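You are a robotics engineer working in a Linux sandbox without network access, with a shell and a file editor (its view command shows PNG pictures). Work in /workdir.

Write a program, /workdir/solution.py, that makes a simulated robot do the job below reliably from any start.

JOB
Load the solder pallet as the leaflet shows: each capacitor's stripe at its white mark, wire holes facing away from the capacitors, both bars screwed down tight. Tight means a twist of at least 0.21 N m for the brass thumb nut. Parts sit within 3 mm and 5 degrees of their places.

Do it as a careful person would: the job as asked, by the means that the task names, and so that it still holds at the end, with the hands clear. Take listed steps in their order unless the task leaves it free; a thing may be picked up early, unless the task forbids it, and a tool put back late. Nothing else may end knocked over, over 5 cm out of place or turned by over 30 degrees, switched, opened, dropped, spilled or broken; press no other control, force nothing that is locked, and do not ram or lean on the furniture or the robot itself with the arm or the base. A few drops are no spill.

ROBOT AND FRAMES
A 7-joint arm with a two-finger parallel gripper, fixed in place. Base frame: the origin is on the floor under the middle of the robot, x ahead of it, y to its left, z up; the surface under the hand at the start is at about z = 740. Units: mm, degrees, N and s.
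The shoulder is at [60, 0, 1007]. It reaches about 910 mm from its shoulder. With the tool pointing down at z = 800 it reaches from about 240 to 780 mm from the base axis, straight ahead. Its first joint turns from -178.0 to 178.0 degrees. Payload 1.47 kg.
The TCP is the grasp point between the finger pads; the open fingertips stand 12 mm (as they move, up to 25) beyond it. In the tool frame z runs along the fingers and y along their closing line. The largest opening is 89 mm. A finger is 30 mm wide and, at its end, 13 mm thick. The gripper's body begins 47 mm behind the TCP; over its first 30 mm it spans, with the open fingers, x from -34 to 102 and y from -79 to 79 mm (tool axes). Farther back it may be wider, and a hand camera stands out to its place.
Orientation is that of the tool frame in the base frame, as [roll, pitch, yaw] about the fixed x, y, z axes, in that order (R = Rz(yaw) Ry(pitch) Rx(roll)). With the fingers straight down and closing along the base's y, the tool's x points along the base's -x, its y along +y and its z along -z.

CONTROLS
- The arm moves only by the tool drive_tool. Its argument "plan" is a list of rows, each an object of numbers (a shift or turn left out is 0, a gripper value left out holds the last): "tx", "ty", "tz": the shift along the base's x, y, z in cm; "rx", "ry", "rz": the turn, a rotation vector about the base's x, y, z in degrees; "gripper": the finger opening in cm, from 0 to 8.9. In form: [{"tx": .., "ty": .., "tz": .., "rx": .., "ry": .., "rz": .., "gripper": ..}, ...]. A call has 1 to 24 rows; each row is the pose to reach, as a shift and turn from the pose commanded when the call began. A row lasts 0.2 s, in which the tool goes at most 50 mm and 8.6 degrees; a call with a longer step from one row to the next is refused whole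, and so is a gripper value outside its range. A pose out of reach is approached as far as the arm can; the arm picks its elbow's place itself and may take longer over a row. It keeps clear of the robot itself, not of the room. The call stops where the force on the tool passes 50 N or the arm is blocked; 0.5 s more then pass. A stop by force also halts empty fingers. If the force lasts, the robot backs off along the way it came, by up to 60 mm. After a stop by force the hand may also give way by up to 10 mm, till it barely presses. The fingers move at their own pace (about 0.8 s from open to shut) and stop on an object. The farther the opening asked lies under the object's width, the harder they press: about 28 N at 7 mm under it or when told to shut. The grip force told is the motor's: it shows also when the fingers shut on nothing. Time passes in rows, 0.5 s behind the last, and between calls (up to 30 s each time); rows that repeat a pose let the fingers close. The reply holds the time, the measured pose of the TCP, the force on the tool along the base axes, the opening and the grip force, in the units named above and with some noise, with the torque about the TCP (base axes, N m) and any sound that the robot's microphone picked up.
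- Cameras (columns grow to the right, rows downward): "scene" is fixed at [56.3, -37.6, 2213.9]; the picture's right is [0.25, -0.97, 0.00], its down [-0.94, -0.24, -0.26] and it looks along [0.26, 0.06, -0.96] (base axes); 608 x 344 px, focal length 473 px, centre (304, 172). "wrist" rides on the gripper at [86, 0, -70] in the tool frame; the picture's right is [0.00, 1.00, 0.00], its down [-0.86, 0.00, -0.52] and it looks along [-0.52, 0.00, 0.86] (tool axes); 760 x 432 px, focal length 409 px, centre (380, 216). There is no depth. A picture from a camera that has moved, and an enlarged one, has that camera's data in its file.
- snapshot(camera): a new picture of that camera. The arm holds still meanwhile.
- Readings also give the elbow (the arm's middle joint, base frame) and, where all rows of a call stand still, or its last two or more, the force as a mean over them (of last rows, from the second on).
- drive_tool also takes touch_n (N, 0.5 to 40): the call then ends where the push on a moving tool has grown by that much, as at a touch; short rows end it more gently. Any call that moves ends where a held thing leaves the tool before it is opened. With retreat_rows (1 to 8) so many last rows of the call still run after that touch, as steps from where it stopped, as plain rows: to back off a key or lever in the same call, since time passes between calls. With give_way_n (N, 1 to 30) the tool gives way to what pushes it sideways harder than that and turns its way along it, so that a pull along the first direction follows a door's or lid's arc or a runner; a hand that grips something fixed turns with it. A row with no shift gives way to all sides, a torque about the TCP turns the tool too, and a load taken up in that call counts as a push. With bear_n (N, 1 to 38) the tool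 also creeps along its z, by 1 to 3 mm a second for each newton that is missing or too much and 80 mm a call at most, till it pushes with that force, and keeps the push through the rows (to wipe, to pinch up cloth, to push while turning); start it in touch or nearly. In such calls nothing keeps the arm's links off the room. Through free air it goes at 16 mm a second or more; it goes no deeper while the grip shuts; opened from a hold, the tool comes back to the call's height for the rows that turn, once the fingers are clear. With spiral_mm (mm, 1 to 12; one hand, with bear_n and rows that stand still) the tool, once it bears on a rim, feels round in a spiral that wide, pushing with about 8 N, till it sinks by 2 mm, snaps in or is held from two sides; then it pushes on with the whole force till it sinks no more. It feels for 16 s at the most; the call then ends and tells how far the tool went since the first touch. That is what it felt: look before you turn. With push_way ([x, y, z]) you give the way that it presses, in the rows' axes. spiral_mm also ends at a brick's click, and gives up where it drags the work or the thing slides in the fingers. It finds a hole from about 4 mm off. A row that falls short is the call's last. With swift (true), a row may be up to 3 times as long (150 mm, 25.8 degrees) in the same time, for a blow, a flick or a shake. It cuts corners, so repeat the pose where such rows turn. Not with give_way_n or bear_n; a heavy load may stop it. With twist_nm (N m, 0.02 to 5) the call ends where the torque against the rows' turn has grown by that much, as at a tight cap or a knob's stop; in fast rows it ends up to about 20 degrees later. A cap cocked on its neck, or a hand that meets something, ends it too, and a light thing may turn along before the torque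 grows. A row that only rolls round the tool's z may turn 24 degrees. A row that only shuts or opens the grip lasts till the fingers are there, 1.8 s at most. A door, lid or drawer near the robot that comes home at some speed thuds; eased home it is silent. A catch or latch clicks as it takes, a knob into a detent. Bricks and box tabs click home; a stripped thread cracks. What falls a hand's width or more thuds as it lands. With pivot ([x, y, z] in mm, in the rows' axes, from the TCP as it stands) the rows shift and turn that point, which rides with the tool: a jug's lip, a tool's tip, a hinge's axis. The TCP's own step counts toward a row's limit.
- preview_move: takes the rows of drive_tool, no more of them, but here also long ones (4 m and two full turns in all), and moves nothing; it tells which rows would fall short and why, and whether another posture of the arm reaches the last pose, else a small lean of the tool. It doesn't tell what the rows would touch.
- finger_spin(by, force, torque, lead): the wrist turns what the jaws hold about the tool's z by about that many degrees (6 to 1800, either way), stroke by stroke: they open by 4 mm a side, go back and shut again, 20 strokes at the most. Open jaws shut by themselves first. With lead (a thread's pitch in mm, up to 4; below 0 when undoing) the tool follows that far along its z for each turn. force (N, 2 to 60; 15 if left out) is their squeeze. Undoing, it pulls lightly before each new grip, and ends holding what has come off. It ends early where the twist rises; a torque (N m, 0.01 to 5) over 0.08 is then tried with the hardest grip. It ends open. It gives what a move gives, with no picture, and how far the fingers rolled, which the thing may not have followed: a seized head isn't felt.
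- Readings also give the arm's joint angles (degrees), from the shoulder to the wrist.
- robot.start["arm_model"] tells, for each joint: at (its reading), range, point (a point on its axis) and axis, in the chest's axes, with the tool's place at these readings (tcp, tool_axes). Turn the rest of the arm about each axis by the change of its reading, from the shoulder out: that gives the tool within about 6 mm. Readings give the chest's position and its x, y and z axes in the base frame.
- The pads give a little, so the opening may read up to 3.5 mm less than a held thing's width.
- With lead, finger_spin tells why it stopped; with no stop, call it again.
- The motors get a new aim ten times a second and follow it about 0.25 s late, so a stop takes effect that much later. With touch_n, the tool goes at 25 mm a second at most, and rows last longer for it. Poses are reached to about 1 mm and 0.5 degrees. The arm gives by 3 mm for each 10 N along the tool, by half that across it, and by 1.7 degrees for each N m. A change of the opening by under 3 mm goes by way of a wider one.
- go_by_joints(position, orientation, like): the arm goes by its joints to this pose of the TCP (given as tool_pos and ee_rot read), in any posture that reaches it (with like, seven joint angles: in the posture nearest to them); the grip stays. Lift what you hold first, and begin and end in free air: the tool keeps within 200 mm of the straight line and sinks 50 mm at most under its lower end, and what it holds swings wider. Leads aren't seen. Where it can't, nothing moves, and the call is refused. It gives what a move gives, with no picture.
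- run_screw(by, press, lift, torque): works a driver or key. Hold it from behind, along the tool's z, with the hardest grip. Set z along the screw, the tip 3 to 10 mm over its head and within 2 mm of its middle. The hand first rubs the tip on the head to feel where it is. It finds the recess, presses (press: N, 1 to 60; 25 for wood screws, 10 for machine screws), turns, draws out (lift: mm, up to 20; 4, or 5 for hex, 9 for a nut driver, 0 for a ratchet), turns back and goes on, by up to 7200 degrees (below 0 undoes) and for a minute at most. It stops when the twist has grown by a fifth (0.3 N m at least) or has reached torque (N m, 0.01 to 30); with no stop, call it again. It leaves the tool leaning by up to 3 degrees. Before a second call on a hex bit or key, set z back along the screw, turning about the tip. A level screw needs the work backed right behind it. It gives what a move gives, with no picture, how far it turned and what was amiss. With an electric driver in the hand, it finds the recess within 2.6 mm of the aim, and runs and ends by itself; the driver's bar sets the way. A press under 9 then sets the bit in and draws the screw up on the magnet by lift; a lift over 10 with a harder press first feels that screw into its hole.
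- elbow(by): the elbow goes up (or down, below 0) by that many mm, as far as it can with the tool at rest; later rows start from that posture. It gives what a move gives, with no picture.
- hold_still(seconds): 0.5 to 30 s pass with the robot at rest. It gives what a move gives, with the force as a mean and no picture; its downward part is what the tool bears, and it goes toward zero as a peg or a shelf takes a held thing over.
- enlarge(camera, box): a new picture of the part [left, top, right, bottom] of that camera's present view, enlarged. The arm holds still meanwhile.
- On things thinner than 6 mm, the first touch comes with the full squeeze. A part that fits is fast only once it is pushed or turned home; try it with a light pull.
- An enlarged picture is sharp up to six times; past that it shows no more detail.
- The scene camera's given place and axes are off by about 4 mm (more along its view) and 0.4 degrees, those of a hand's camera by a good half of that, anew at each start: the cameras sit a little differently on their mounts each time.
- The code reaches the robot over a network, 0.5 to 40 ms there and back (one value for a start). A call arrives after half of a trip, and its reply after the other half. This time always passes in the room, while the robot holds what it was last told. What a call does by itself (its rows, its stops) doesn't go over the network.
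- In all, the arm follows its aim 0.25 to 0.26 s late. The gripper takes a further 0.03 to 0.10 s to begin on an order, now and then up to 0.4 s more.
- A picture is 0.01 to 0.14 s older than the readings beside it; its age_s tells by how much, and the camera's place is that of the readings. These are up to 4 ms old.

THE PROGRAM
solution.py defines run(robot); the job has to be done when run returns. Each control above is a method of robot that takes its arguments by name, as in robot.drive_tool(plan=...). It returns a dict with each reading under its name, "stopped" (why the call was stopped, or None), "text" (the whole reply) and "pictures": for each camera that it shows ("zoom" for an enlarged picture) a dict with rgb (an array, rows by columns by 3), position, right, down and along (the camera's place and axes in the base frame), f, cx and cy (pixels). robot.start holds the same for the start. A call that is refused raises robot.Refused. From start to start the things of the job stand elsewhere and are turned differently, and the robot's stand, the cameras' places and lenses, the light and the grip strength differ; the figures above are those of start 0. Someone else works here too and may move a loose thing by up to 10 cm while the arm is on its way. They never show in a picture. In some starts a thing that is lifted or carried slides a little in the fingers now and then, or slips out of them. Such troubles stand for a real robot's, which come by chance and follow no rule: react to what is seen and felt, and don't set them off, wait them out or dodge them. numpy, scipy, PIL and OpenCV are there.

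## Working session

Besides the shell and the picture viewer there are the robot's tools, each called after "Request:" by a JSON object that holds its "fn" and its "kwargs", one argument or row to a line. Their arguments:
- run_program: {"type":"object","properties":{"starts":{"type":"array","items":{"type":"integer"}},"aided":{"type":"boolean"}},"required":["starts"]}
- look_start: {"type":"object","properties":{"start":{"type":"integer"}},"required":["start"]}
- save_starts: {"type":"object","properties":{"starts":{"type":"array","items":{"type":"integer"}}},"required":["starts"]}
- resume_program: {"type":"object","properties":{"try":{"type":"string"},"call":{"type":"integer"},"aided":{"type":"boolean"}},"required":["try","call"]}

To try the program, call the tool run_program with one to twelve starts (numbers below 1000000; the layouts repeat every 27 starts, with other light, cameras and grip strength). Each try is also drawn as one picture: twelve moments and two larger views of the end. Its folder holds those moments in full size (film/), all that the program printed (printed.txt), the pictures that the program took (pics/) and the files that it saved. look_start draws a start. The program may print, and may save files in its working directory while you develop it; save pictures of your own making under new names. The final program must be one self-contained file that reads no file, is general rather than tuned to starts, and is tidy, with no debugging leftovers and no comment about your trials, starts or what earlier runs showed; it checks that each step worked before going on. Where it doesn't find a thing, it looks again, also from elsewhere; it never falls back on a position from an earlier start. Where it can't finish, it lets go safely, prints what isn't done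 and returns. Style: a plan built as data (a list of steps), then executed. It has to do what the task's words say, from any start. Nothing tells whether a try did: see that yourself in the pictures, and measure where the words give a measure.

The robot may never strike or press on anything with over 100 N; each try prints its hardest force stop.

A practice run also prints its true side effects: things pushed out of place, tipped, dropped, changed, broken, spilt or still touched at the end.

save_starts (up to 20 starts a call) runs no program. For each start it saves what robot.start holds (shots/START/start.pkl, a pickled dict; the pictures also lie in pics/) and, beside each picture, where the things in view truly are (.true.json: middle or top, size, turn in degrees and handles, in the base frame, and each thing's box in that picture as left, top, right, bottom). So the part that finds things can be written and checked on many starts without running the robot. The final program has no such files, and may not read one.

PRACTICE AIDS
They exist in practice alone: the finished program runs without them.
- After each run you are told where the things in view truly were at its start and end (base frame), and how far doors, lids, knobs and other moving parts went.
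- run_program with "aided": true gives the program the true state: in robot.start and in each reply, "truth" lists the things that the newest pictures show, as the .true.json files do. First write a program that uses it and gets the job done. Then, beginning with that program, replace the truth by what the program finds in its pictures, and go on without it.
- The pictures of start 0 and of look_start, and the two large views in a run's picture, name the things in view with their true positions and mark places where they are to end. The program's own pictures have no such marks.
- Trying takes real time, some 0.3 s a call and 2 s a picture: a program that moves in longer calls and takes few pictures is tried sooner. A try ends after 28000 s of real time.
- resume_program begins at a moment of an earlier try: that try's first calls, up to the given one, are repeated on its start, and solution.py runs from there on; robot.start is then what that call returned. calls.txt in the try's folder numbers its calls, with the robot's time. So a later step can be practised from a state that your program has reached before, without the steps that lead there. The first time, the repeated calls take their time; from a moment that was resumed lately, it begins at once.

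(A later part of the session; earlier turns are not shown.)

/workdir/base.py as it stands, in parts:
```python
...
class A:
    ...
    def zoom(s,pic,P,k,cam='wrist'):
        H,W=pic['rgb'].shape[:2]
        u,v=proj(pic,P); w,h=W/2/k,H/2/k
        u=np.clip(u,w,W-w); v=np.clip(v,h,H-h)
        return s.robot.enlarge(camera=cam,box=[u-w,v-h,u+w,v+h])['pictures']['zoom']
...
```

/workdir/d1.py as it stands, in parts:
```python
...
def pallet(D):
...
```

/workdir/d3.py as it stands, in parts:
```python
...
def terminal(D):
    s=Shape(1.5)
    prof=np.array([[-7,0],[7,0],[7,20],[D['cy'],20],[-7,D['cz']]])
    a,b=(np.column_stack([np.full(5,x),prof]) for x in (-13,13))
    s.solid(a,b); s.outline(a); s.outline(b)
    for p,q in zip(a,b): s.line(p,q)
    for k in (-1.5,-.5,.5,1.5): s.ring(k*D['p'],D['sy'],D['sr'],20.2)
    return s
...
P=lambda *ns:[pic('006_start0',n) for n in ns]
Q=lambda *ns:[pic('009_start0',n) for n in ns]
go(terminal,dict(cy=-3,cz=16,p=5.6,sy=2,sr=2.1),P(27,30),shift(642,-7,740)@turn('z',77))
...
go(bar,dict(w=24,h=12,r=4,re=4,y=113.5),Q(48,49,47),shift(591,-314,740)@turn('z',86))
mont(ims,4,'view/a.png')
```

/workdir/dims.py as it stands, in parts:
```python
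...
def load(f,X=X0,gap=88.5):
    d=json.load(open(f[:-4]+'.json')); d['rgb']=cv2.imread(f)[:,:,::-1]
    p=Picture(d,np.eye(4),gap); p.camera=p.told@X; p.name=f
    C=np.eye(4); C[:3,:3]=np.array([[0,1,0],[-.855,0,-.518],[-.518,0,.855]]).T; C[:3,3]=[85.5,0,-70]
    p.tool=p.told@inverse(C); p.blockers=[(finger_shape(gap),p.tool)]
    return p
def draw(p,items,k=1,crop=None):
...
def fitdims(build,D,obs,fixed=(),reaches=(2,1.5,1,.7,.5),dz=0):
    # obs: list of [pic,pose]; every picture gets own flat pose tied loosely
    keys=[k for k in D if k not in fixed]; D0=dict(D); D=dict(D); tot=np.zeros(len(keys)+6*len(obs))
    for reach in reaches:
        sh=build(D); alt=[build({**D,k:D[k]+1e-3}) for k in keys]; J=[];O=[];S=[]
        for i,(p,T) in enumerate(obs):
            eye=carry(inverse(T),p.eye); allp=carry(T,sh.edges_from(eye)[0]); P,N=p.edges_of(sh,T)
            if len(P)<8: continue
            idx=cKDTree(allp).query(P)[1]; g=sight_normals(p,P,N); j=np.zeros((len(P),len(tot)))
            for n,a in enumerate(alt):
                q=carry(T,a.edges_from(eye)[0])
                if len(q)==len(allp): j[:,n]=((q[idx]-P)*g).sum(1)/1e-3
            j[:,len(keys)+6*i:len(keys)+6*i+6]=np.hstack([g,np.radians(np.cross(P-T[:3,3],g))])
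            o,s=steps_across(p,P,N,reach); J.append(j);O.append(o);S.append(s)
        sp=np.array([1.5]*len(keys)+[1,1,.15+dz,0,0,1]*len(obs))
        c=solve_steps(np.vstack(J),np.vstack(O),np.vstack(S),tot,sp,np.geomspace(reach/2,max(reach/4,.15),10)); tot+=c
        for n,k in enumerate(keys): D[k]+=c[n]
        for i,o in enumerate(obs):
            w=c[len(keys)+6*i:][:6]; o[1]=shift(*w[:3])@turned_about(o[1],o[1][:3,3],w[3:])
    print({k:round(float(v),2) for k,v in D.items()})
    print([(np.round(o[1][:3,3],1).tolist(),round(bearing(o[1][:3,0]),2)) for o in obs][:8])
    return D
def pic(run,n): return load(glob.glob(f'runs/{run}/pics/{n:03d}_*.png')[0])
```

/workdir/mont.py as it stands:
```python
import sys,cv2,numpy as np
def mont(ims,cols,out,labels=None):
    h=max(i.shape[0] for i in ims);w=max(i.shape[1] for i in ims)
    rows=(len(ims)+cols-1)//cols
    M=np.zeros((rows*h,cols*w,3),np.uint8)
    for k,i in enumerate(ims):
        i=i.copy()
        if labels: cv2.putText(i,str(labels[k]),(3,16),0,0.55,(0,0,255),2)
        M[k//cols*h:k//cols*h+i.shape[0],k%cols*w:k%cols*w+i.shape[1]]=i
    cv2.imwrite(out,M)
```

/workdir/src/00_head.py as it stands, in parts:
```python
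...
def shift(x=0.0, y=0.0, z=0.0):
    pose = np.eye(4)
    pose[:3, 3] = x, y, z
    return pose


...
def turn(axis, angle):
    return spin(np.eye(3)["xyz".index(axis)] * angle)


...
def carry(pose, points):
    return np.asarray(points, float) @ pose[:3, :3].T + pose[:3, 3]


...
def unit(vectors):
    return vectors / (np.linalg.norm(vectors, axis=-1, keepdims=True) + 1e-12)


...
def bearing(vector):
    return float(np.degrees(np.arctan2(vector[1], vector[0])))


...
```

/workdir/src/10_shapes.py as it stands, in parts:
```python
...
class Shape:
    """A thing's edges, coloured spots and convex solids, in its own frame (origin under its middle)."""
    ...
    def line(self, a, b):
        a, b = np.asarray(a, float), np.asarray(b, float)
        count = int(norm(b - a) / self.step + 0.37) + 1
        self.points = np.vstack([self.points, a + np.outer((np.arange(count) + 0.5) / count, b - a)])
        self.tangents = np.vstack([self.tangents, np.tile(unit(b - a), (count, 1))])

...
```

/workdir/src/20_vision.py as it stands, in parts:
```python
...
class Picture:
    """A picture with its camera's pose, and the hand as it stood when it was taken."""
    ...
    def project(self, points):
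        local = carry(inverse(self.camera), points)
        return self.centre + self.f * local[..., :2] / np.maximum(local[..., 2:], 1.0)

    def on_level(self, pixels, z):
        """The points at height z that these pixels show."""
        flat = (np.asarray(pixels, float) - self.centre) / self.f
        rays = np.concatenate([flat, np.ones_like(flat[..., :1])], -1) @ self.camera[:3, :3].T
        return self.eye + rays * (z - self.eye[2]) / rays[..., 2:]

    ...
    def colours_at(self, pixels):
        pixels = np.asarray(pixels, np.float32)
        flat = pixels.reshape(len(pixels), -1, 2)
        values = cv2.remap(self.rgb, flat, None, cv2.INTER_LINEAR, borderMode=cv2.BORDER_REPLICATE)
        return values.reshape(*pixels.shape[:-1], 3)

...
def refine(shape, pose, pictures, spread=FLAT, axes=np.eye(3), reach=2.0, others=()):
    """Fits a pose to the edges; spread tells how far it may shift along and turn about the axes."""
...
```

View /workdir/view/b.png

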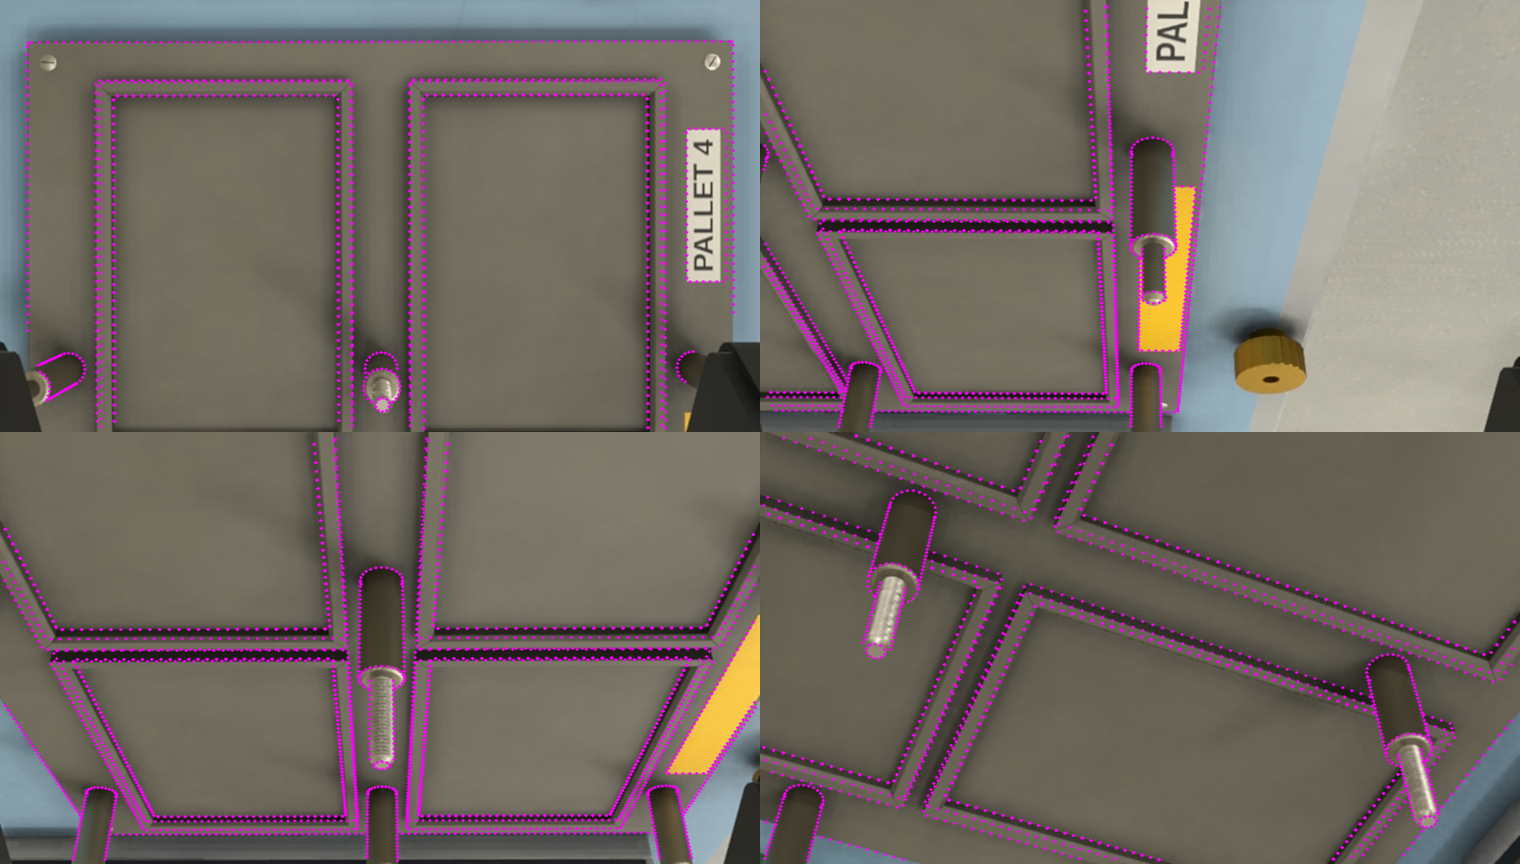

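```bash
cd /workdir && sed -i 's/sp=np.array(\[1.5\]\*len(keys)+\[1,1,.15+dz,0,0,1\]\*len(obs))/sp=np.array([1.5]*len(keys)+[xy,xy,.15+dz,0,0,1]*len(obs))/; s/,dz=0):/,dz=0,xy=1):/' dims.py && python - <<'E'
src=open('d1.py').read().split("D=dict")[0]; exec(src)
for H in (10,):
  D=dict(L=300,W=256,H=H,px=69.5,py=56,pl=121,pw=81,wall=5,ph=4,bev=1,sx=-37.5,sy=-118.5,sl=106,sw=16,lx=90,ll=56,lw=14,ux=-38,uy=113.5,pin=57,stud=67,rp=3,rs=3,r=6,r2=5.8,sh=41,rt=2.3,rst=2.4)
  T=shift(477.9,19.4,740)@turn('z',-90)
  ps=[load(f) for f in sorted(glob.glob('runs/008_start0/pics/*zoom.png'))]+[pic('006_start0',n) for n in (24,26,29)]
  T=refine(pallet(D),T,ps,reach=2); print(T[:3,3],bearing(T[:3,0]))
  obs=[[p,T] for p in ps]
  D=fitdims(pallet,D,obs,reaches=(1.5,1,1,.7,.5),xy=.2)
mont([draw(p,[(pallet(D),T)],2)[y:y+600,x:x+800] for (p,T),x,y in [(obs[2],400,0),(obs[6],400,100),(obs[7],400,200),(obs[14],100,50)]],2,'view/b.png')
E
```

```text
[477.8828742   19.25778854 740.00000288] -89.96340010240301
{'L': 298.68, 'W': 254.91, 'H': 10.51, 'px': 68.98, 'py': 56.03, 'pl': 121.39, 'pw': 81.28, 'wall': 4.94, 'ph': 3.82, 'bev': 1.35, 'sx': -37.52, 'sy': -118.1, 'sl': 105.39, 'sw': 16.23, 'lx': 89.99, 'll': 55.42, 'lw': 14.56, 'ux': -38.0, 'uy': 113.05, 'pin': 57.29, 'stud': 66.89, 'rp': 2.81, 'rs': 2.96, 'r': 5.83, 'r2': 5.95, 'sh': 42.34, 'rt': 2.88, 'rst': 2.01}
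[([478.0, 19.5, 740.1], -90.0), ([477.9, 19.4, 740.0], -90.02), ([477.9, 19.1, 740.0], -90.0), ([477.8, 19.4, 740.0], -89.99), ([478.1, 19.3, 740.0], -89.99), ([477.7, 19.3, 739.9], -90.01), ([477.8, 19.3, 740.0], -89.98), ([477.8, 19.4, 739.8], -90.01)]
```

View /workdir/view/b.png

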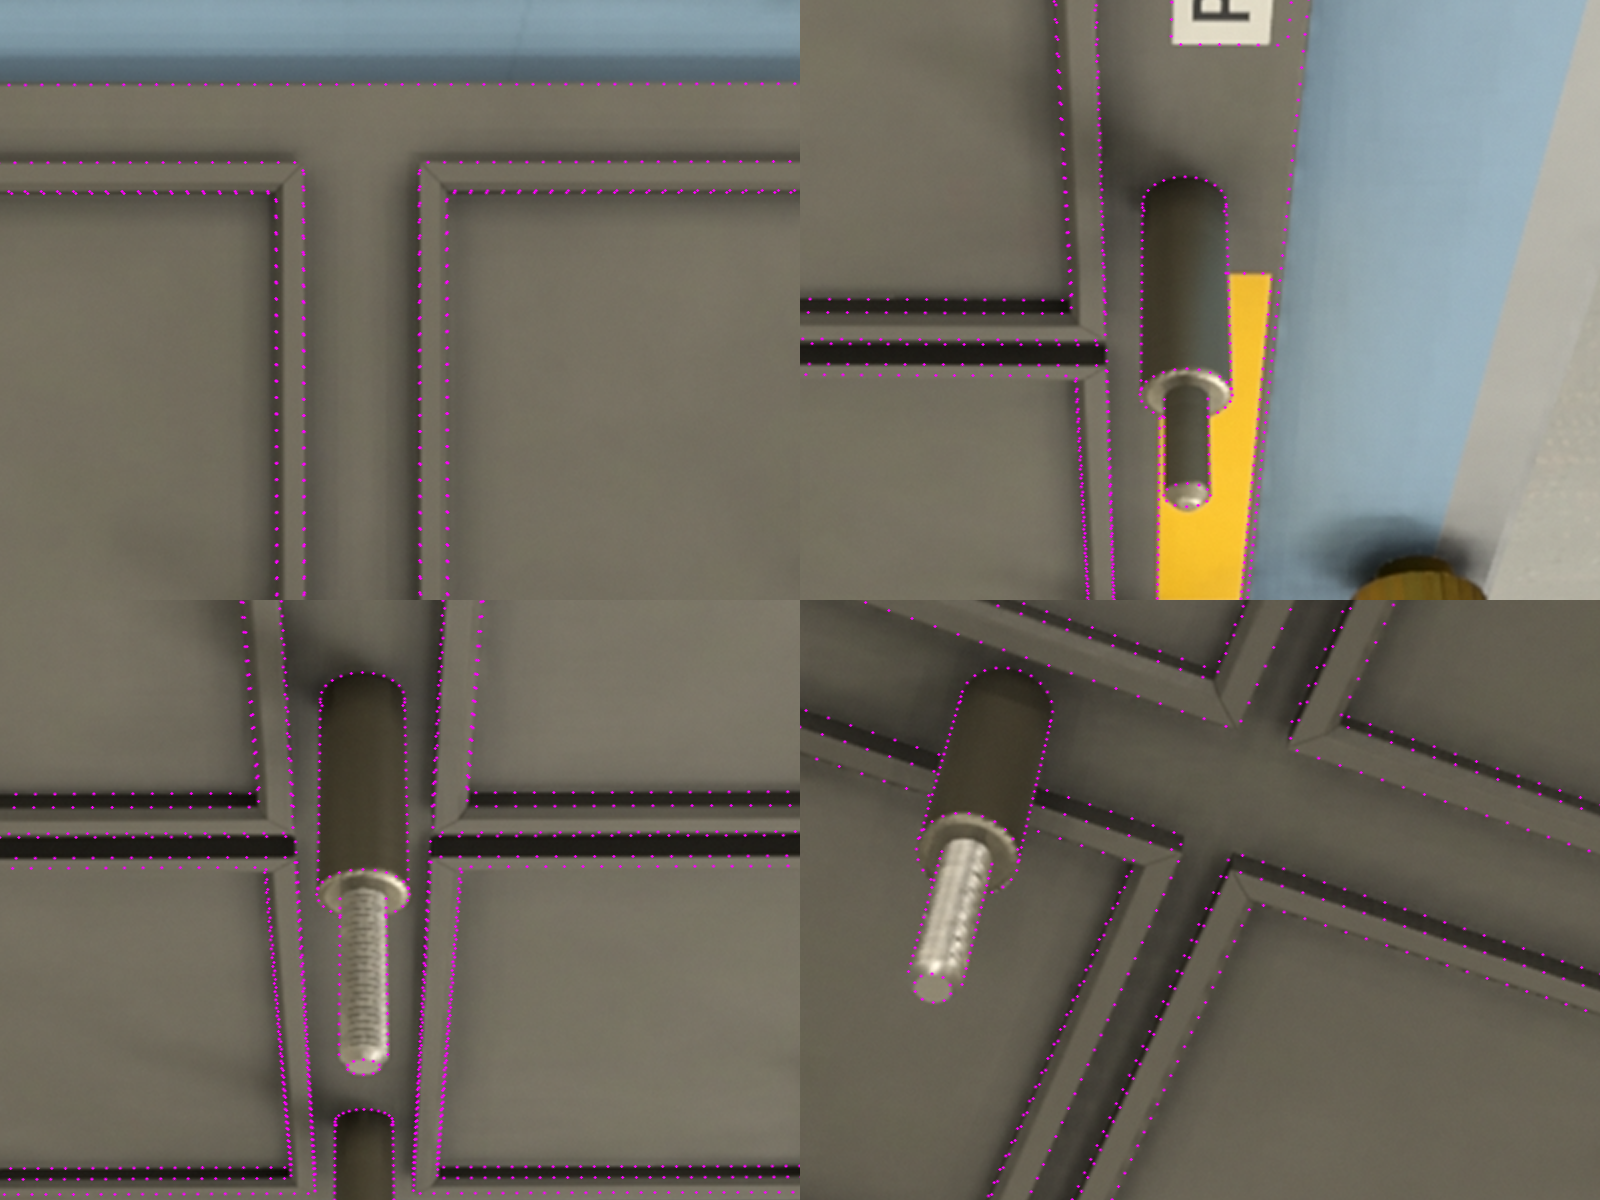

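```bash
cd /workdir
python - <<'E'
from dims import *
def ortho(p,c,size,z,k=3):
    u,v=np.meshgrid(np.arange(-size[0]*k,size[0]*k)/k,np.arange(-size[1]*k,size[1]*k)/k)
    P=np.stack([c[0]-v,c[1]-u,np.full(u.shape,z)],-1)
    im=p.colours_at(p.project(P))[:,:,::-1].astype(np.uint8).copy()
    for x in range(int(c[0]-size[1])//20*20,int(c[0]+size[1]),20):
        cv2.putText(im,str(x),(0,int((c[0]-x+size[1])*k)),0,.4,(0,0,255)); cv2.line(im,(0,int((c[0]-x+size[1])*k)),(40,int((c[0]-x+size[1])*k)),(0,0,255))
    for y in range(int(c[1]-size[0])//20*20,int(c[1]+size[0]),20):
        cv2.putText(im,str(y),(int((c[1]-y+size[0])*k),12),0,.4,(0,0,255)); cv2.line(im,(int((c[1]-y+size[0])*k),0),(int((c[1]-y+size[0])*k),30),(0,0,255))
    return im
a=ortho(pic('009_start0',15),(510,300),(130,200),758,2.5)
mont([a,np.vstack([cv2.imread('runs/009_start0/pics/051_wrist.png'),cv2.imread('runs/009_start0/pics/057_zoom.png')])],2,'view/a.png')
E
```

```text
(no output)
```

View /workdir/view/a.png

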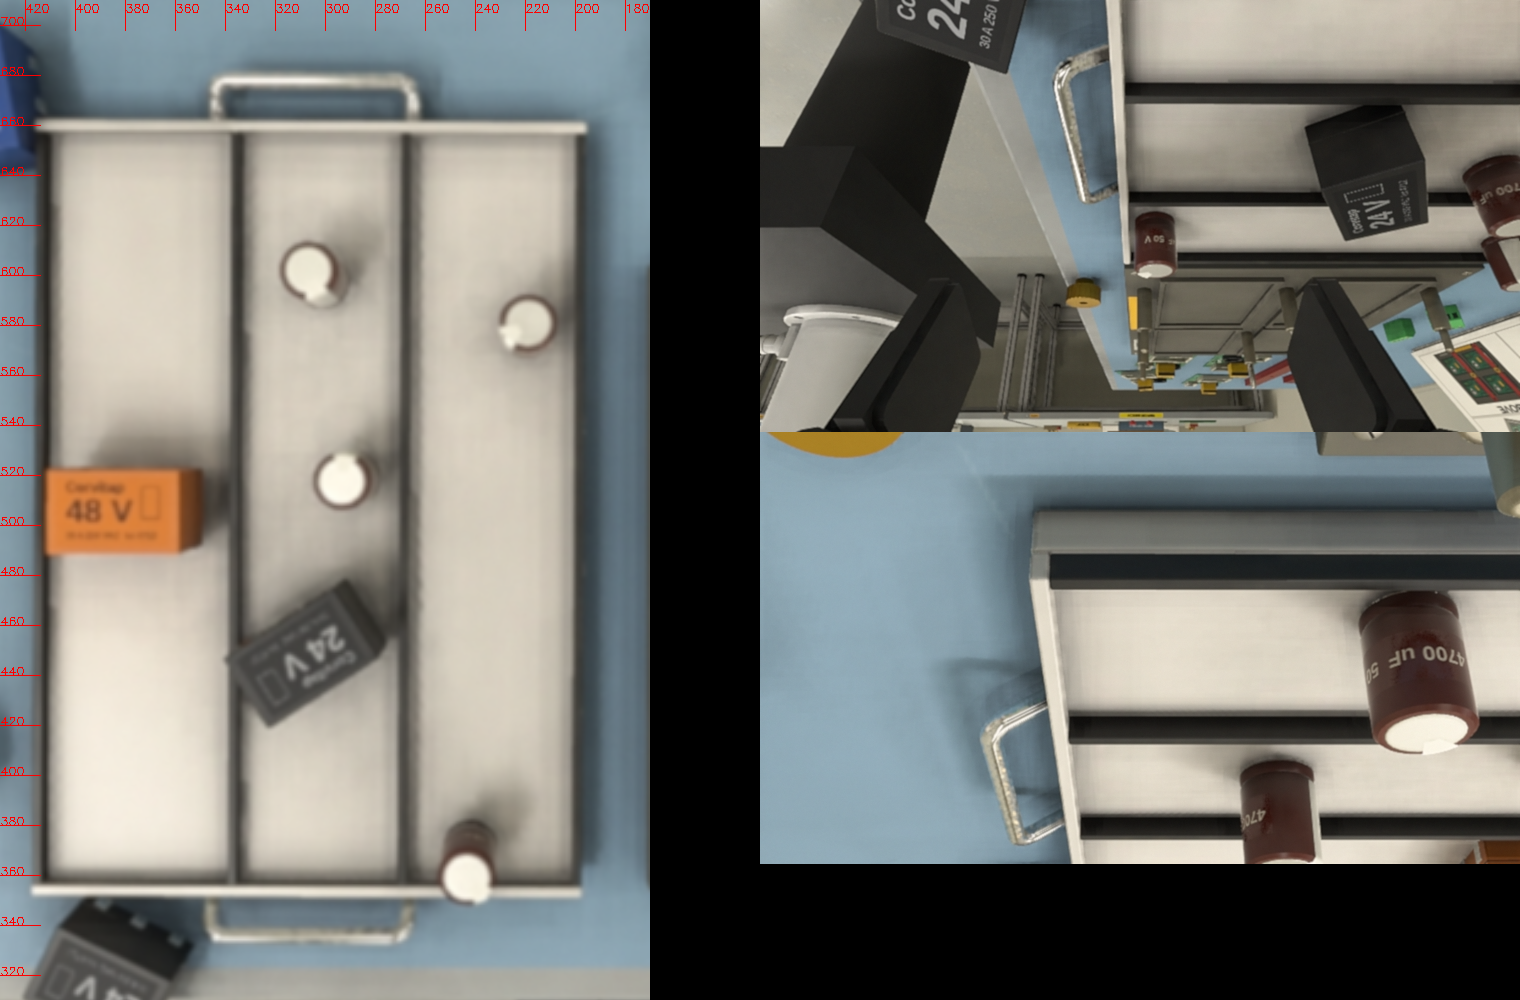

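```bash
cd /workdir && python - <<'E'
import cv2,glob
from mont import mont
ims=[];lb=[]
for s in (1,3,7,15,17,22,24,40,48):
    fs=sorted(glob.glob(f'runs/009_start{s}/pics/*wrist.png'))
    ims.append(cv2.resize(cv2.imread(fs[6]),None,fx=.75,fy=.75,interpolation=cv2.INTER_AREA)); lb.append(s)
mont(ims,3,'view/a.png',lb)
E
```

```text
(no output)
```

View /workdir/view/a.png

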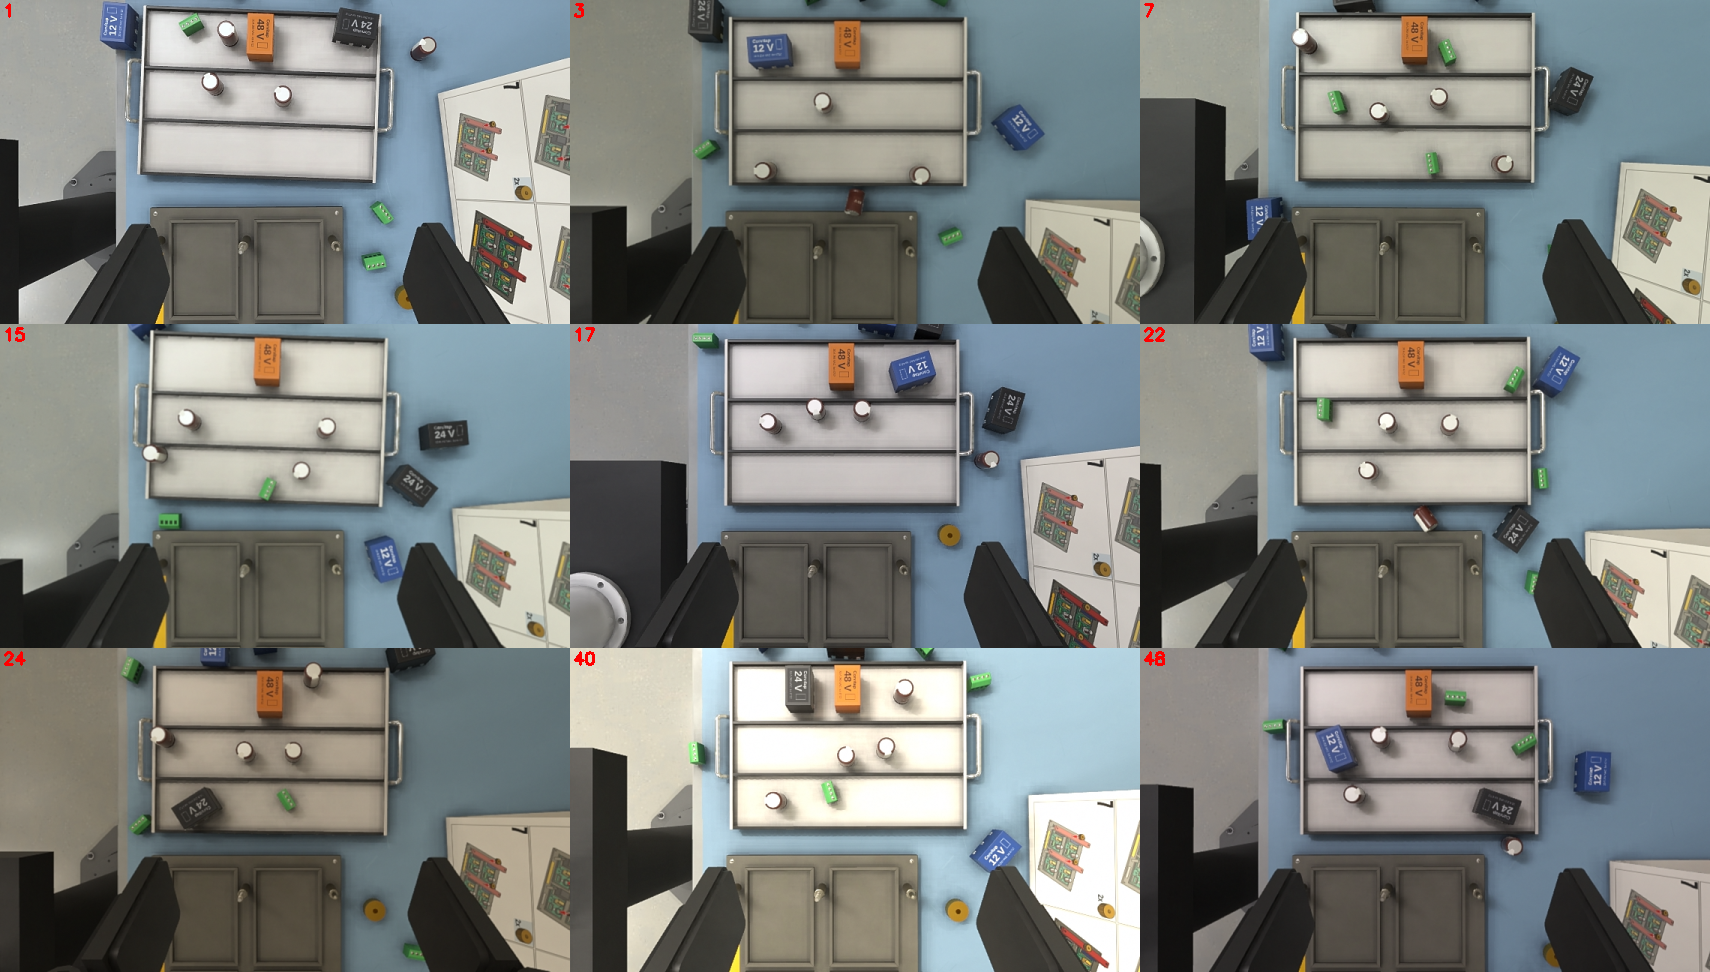

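```bash
cd /workdir && python - <<'E'
from dims import *
def tray(D):
    s=Shape(3)
    s.box(0,0,D['L'],D['W'],0,12)
    for k in ('r0','r1','r2','r3'): s.box(D[k],0,D['rw'],D['W']-2*D['ww'],12,D['rh'])
    for k in (-1,1):
        s.box(0,k*(D['W']-D['ww'])/2,D['L'],D['ww'],12,D['wh'])
        s.box(0,k*D['hy'],D['hl'],5,D['hz']-5,D['hz'],False)
        for j in (-2.5,2.5): s.line([-35,k*D['hy']+j,D['hz']-2.5],[35,k*D['hy']+j,D['hz']-2.5])
    return s
D=dict(L=220,W=307,r0=108,r1=38.5,r2=-28.5,r3=-108,rw=4,ww=4,rh=18,wh=20,hy=171,hl=84,hz=18)
T=shift(507,307,740)@turn('z',-90)
ps=[pic('009_start0',n) for n in (15,18,51,52,56,57)]+[pic('006_start0',n) for n in (35,36,38,39,42)]
T=refine(tray(D),T,ps,reach=3); print(T[:3,3],bearing(T[:3,0]))
obs=[[p,T] for p in ps]
D=fitdims(tray,D,obs,xy=.3)
mont([draw(p,[(tray(D),T)]) for p,T in [obs[i] for i in (0,3,4,5)]]+[cv2.imread('runs/009_start0/pics/062_wrist.png'),cv2.imread('runs/009_start0/pics/035_wrist.png')],2,'view/a.png')
E
cat shots/*/pics/000_scene.true.json | python -c "
import sys,re,collections
print(collections.Counter(re.findall(r'\"name\": \"([^\"]+)\"',sys.stdin.read())))"; cat shots/*/pics/000_wrist.true.json | python -c "
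import sys,re,collections
s=sys.stdin.read()
print(collections.Counter(re.findall(r'\"name\": \"([^\"]+)\"',s)))
for n in ('leaflet','tray','nut','pallet'):
  print(re.findall(r'\{\"name\": \"[^\"]*'+n+r'[^}]*\}',s)[:3])"
```

```text
[507.82329624 307.04226048 740.00000005] -90.26630839143995
{'L': 218.71, 'W': 307.31, 'r0': 108.08, 'r1': 37.87, 'r2': -30.13, 'r3': -108.26, 'rw': 3.37, 'ww': 4.28, 'rh': 18.09, 'wh': 18.43, 'hy': 170.87, 'hl': 84.0, 'hz': 19.19}
[([508.2, 306.5, 739.9], -90.3), ([508.4, 306.5, 739.9], -90.33), ([508.8, 306.6, 740.3], -90.32), ([507.9, 306.8, 740.1], -90.05), ([507.7, 306.2, 740.3], -90.25), ([507.8, 306.9, 739.8], -90.22), ([508.0, 306.6, 740.0], -90.31), ([507.8, 306.9, 740.0], -90.54)]
Counter({'small circuit board': 107, 'capacitor': 107, 'terminal block': 107, 'blue power relay': 54, 'black power relay': 54, 'hold-down bar': 3})
Counter({'small circuit board': 107, 'capacitor': 107, 'terminal block': 107, 'blue power relay': 54, 'black power relay': 54, 'hold-down bar': 3})
[]
[]
[]
[]
```

View /workdir/view/a.png

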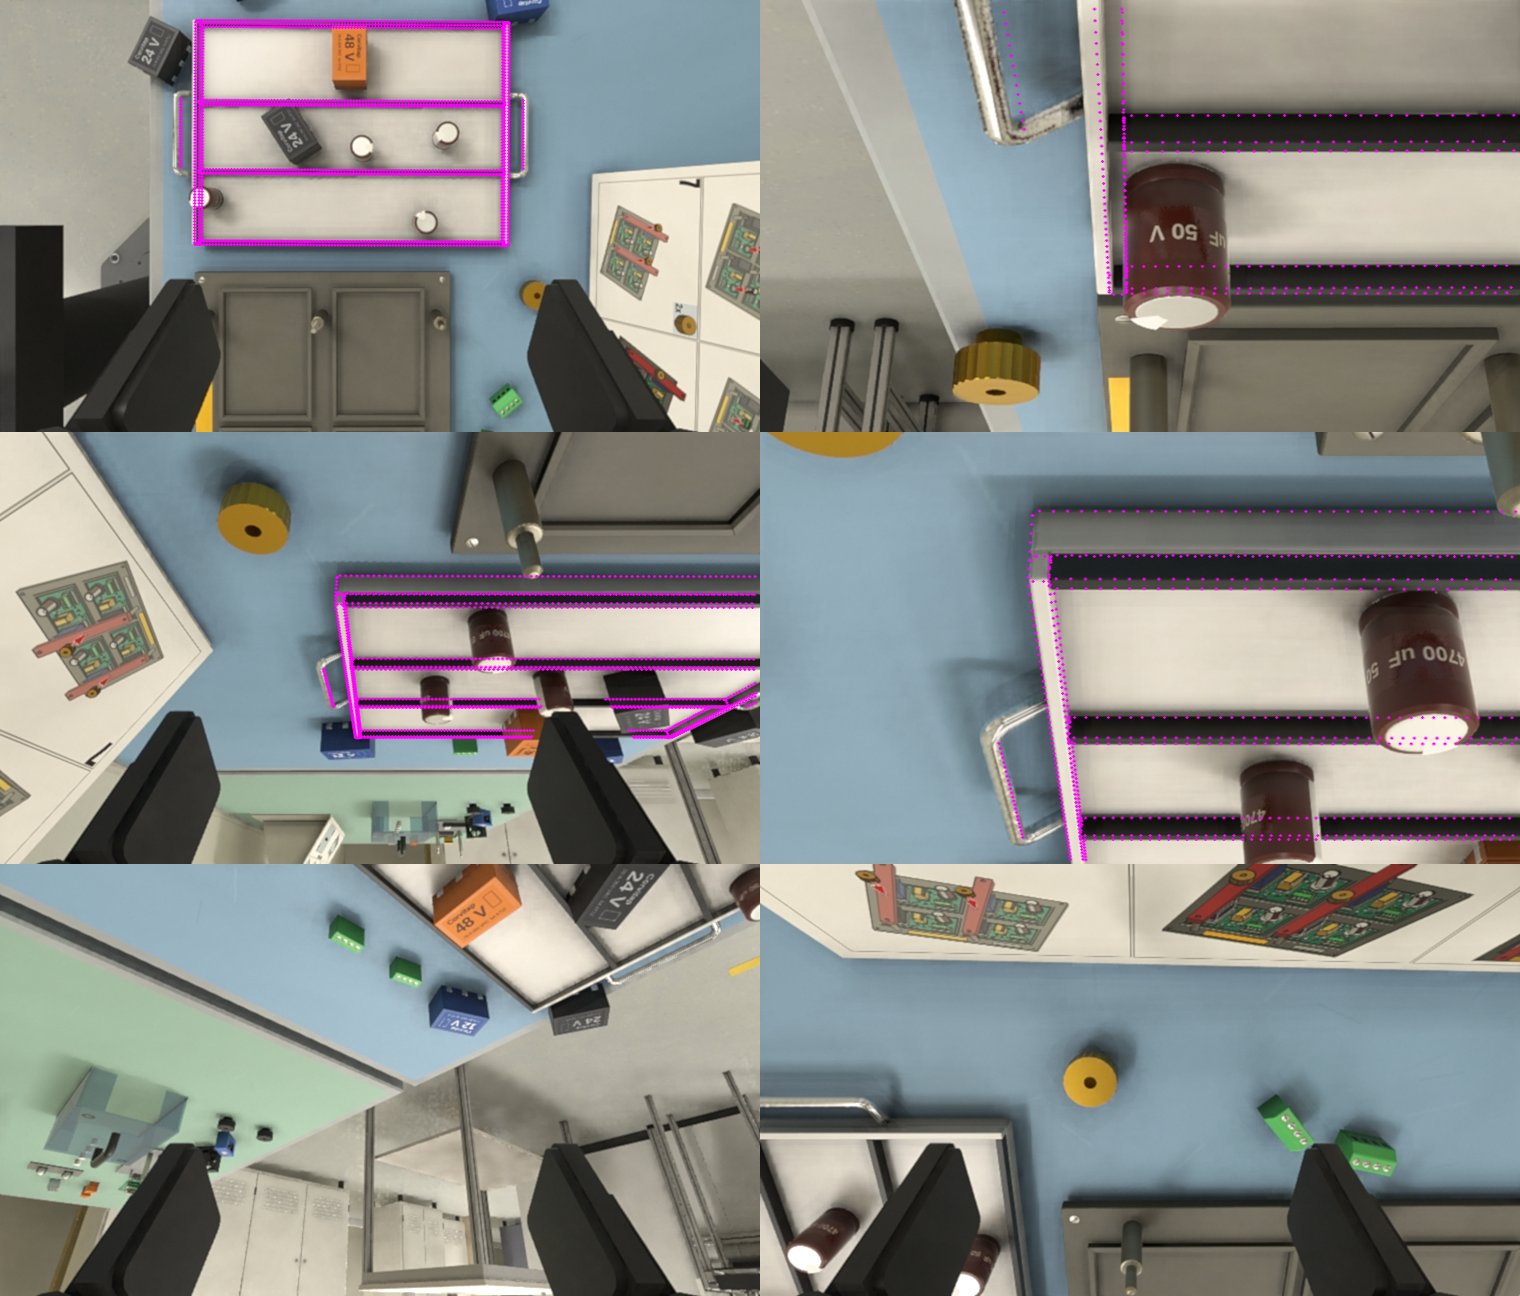

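```bash
cd /workdir && python - <<'E'
from dims import *
p=pic('009_start0',56); print(p.on_level([212,218],740))
q=pic('009_start0',35); print(q.on_level([[84,93],[759,106]],740))
r=pic('009_start0',15); print(r.on_level([592,175],740))
t=pic('009_start0',2); print(t.on_level([148,67],740))
def plane(p,a,b):
    A,B=p.on_level([a,b],740); return unit(np.cross(A-p.eye,B-p.eye))
n=[plane(p,[212,218],[88,335]),plane(q,[84,93],[0,42]),plane(r,[592,175],[759,161])]
print(np.linalg.svd(np.array(n))[2][-1], np.linalg.svd(np.array(n))[1])
d=json.load(open('start0/pics/000_scene.json')); print(d)
d['rgb']=cv2.imread('shots/0/pics/000_scene.png')[:,:,::-1]; s=Picture(d,np.eye(4),80)
for uv in ([266,80],[390,122],[411,22]): print(s.on_level(uv,740),s.on_level(uv,1000))
E
```

```text
[755.32158761 276.25975942 740.        ]
[[750.62764281 269.98883056 740.        ]
 [742.55479612 -73.53051631 740.        ]]
[753.81713568 266.70566304 740.        ]
[ 742.73615509 -154.35145908  740.        ]
[ 0.51871692 -0.00928546  0.85489563] [1.58612191 0.6913778  0.07882907]
{'position': [56.3, -37.6, 2213.9], 'right': [0.2462, -0.9692, 0.0], 'down': [-0.935, -0.2375, -0.2632], 'along': [0.2551, 0.0648, -0.9647], 'f': 472.6, 'cx': 304.0, 'cy': 172.0, 'age_s': 0.091}
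[728.27844892 265.14707774 740.        ] [ 609.73960862  211.74166339 1000.        ]
[ 682.41035074 -175.55139802  740.        ] [ 571.96276868 -151.21639328 1000.        ]
[1071.08549465 -172.24496158  740.        ] [ 892.07455184 -148.49322129 1000.        ]
```

```bash
cd /workdir
python - <<'E'
from dims import *
import pickle
p=pic('006_start0',45)
T=shift(478.3,470.6,740)@turn('z',-164)
exec(open('d3.py').read().split("def relay")[0])
sh=terminal(dict(cy=-2,cz=15,p=6,sy=2.65,sr=2.1)); T=refine(sh,T,[p],reach=3); print(T[:3,3],bearing(T[:3,0]))
u,v=np.meshgrid(np.arange(-15,15,.06),np.arange(22,-2,-.06)); P=carry(T,np.stack([u,np.full(u.shape,-7),v],-1))
im=p.colours_at(p.project(P))[:,:,::-1].astype(np.uint8)
mont([draw(p,[(sh,T)]),im,cv2.imread('runs/006_start0/pics/004_zoom.png'),cv2.imread('runs/006_start0/pics/007_zoom.png')],2,'view/a.png')
print({(tuple(pickle.load(open(f'shots/{i}/start.pkl','rb'))['chest position']),min(t['foot_top_z'][0] for t in json.load(open(f'shots/{i}/pics/000_scene.true.json'))['things'])) for i in range(27)})
print(pickle.load(open('shots/0/start.pkl','rb'))['arm_model'])
E
```

```text
[478.34612319 470.03482197 739.99999998] -163.81086266437788
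{((0.1, 0.1, 1006.9), 740.0), ((0.2, -0.0, 1007.2), 740.0), ((-0.1, 0.0, 1006.8), 740.0), ((-0.0, -0.1, 1007.1), 740.0), ((-0.0, 0.3, 1007.1), 740.0), ((-0.1, 0.0, 1007.1), 740.0), ((0.0, 0.1, 1006.9), 740.0), ((0.0, 0.1, 1006.8), 740.0), ((0.1, 0.1, 1007.0), 740.0), ((-0.1, -0.2, 1007.0), 740.0), ((0.1, -0.0, 1007.0), 737.0), ((-0.0, 0.0, 1007.2), 740.0), ((0.1, 0.0, 1007.0), 740.0), ((0.2, -0.1, 1007.1), 740.0), ((-0.1, -0.1, 1006.9), 740.0), ((-0.1, -0.1, 1007.0), 740.0), ((-0.2, 0.1, 1007.0), 740.0), ((-0.0, 0.1, 1007.1), 740.0), ((-0.1, 0.1, 1006.9), 740.0), ((0.0, -0.1, 1007.0), 740.0), ((0.0, 0.0, 1006.9), 740.0), ((-0.0, -0.2, 1006.7), 735.0), ((0.1, 0.1, 1007.1), 740.0)}
{'at': [-44.41, -15.17, 21.29, 115.05, 5.57, 79.16, 155.17], 'range': [[-175.0, 175.0], [-116.0, 118.0], [-175.0, 175.0], [-3.0, 181.0], [-175.0, 175.0], [-95.0, 178.0], [-175.0, 175.0]], 'point': [[60.0, 0.0, 0.0], [60.0, 0.0, 0.0], [5.2, 53.7, 282.8], [52.3, 34.2, 295.6], [373.9, -106.4, 307.0], [373.9, -106.4, 307.0], [442.9, -138.3, 210.0]], 'axis': [[0.0, 0.0, 1.0], [0.6998, 0.7143, 0.0], [-0.1869, 0.1831, 0.9652], [0.4017, 0.9108, -0.095], [0.8913, -0.4127, -0.1878], [0.4202, 0.9074, 0.0004], [0.0004, 0.0002, -1.0]], 'slides': [False, False, False, False, False, False, False], 'tcp': [442.9, -138.3, 60.3], 'tool_axes': [[-1.0, 0.0002, -0.0004], [0.0002, 1.0, 0.0002], [0.0004, 0.0002, -1.0]]}
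```

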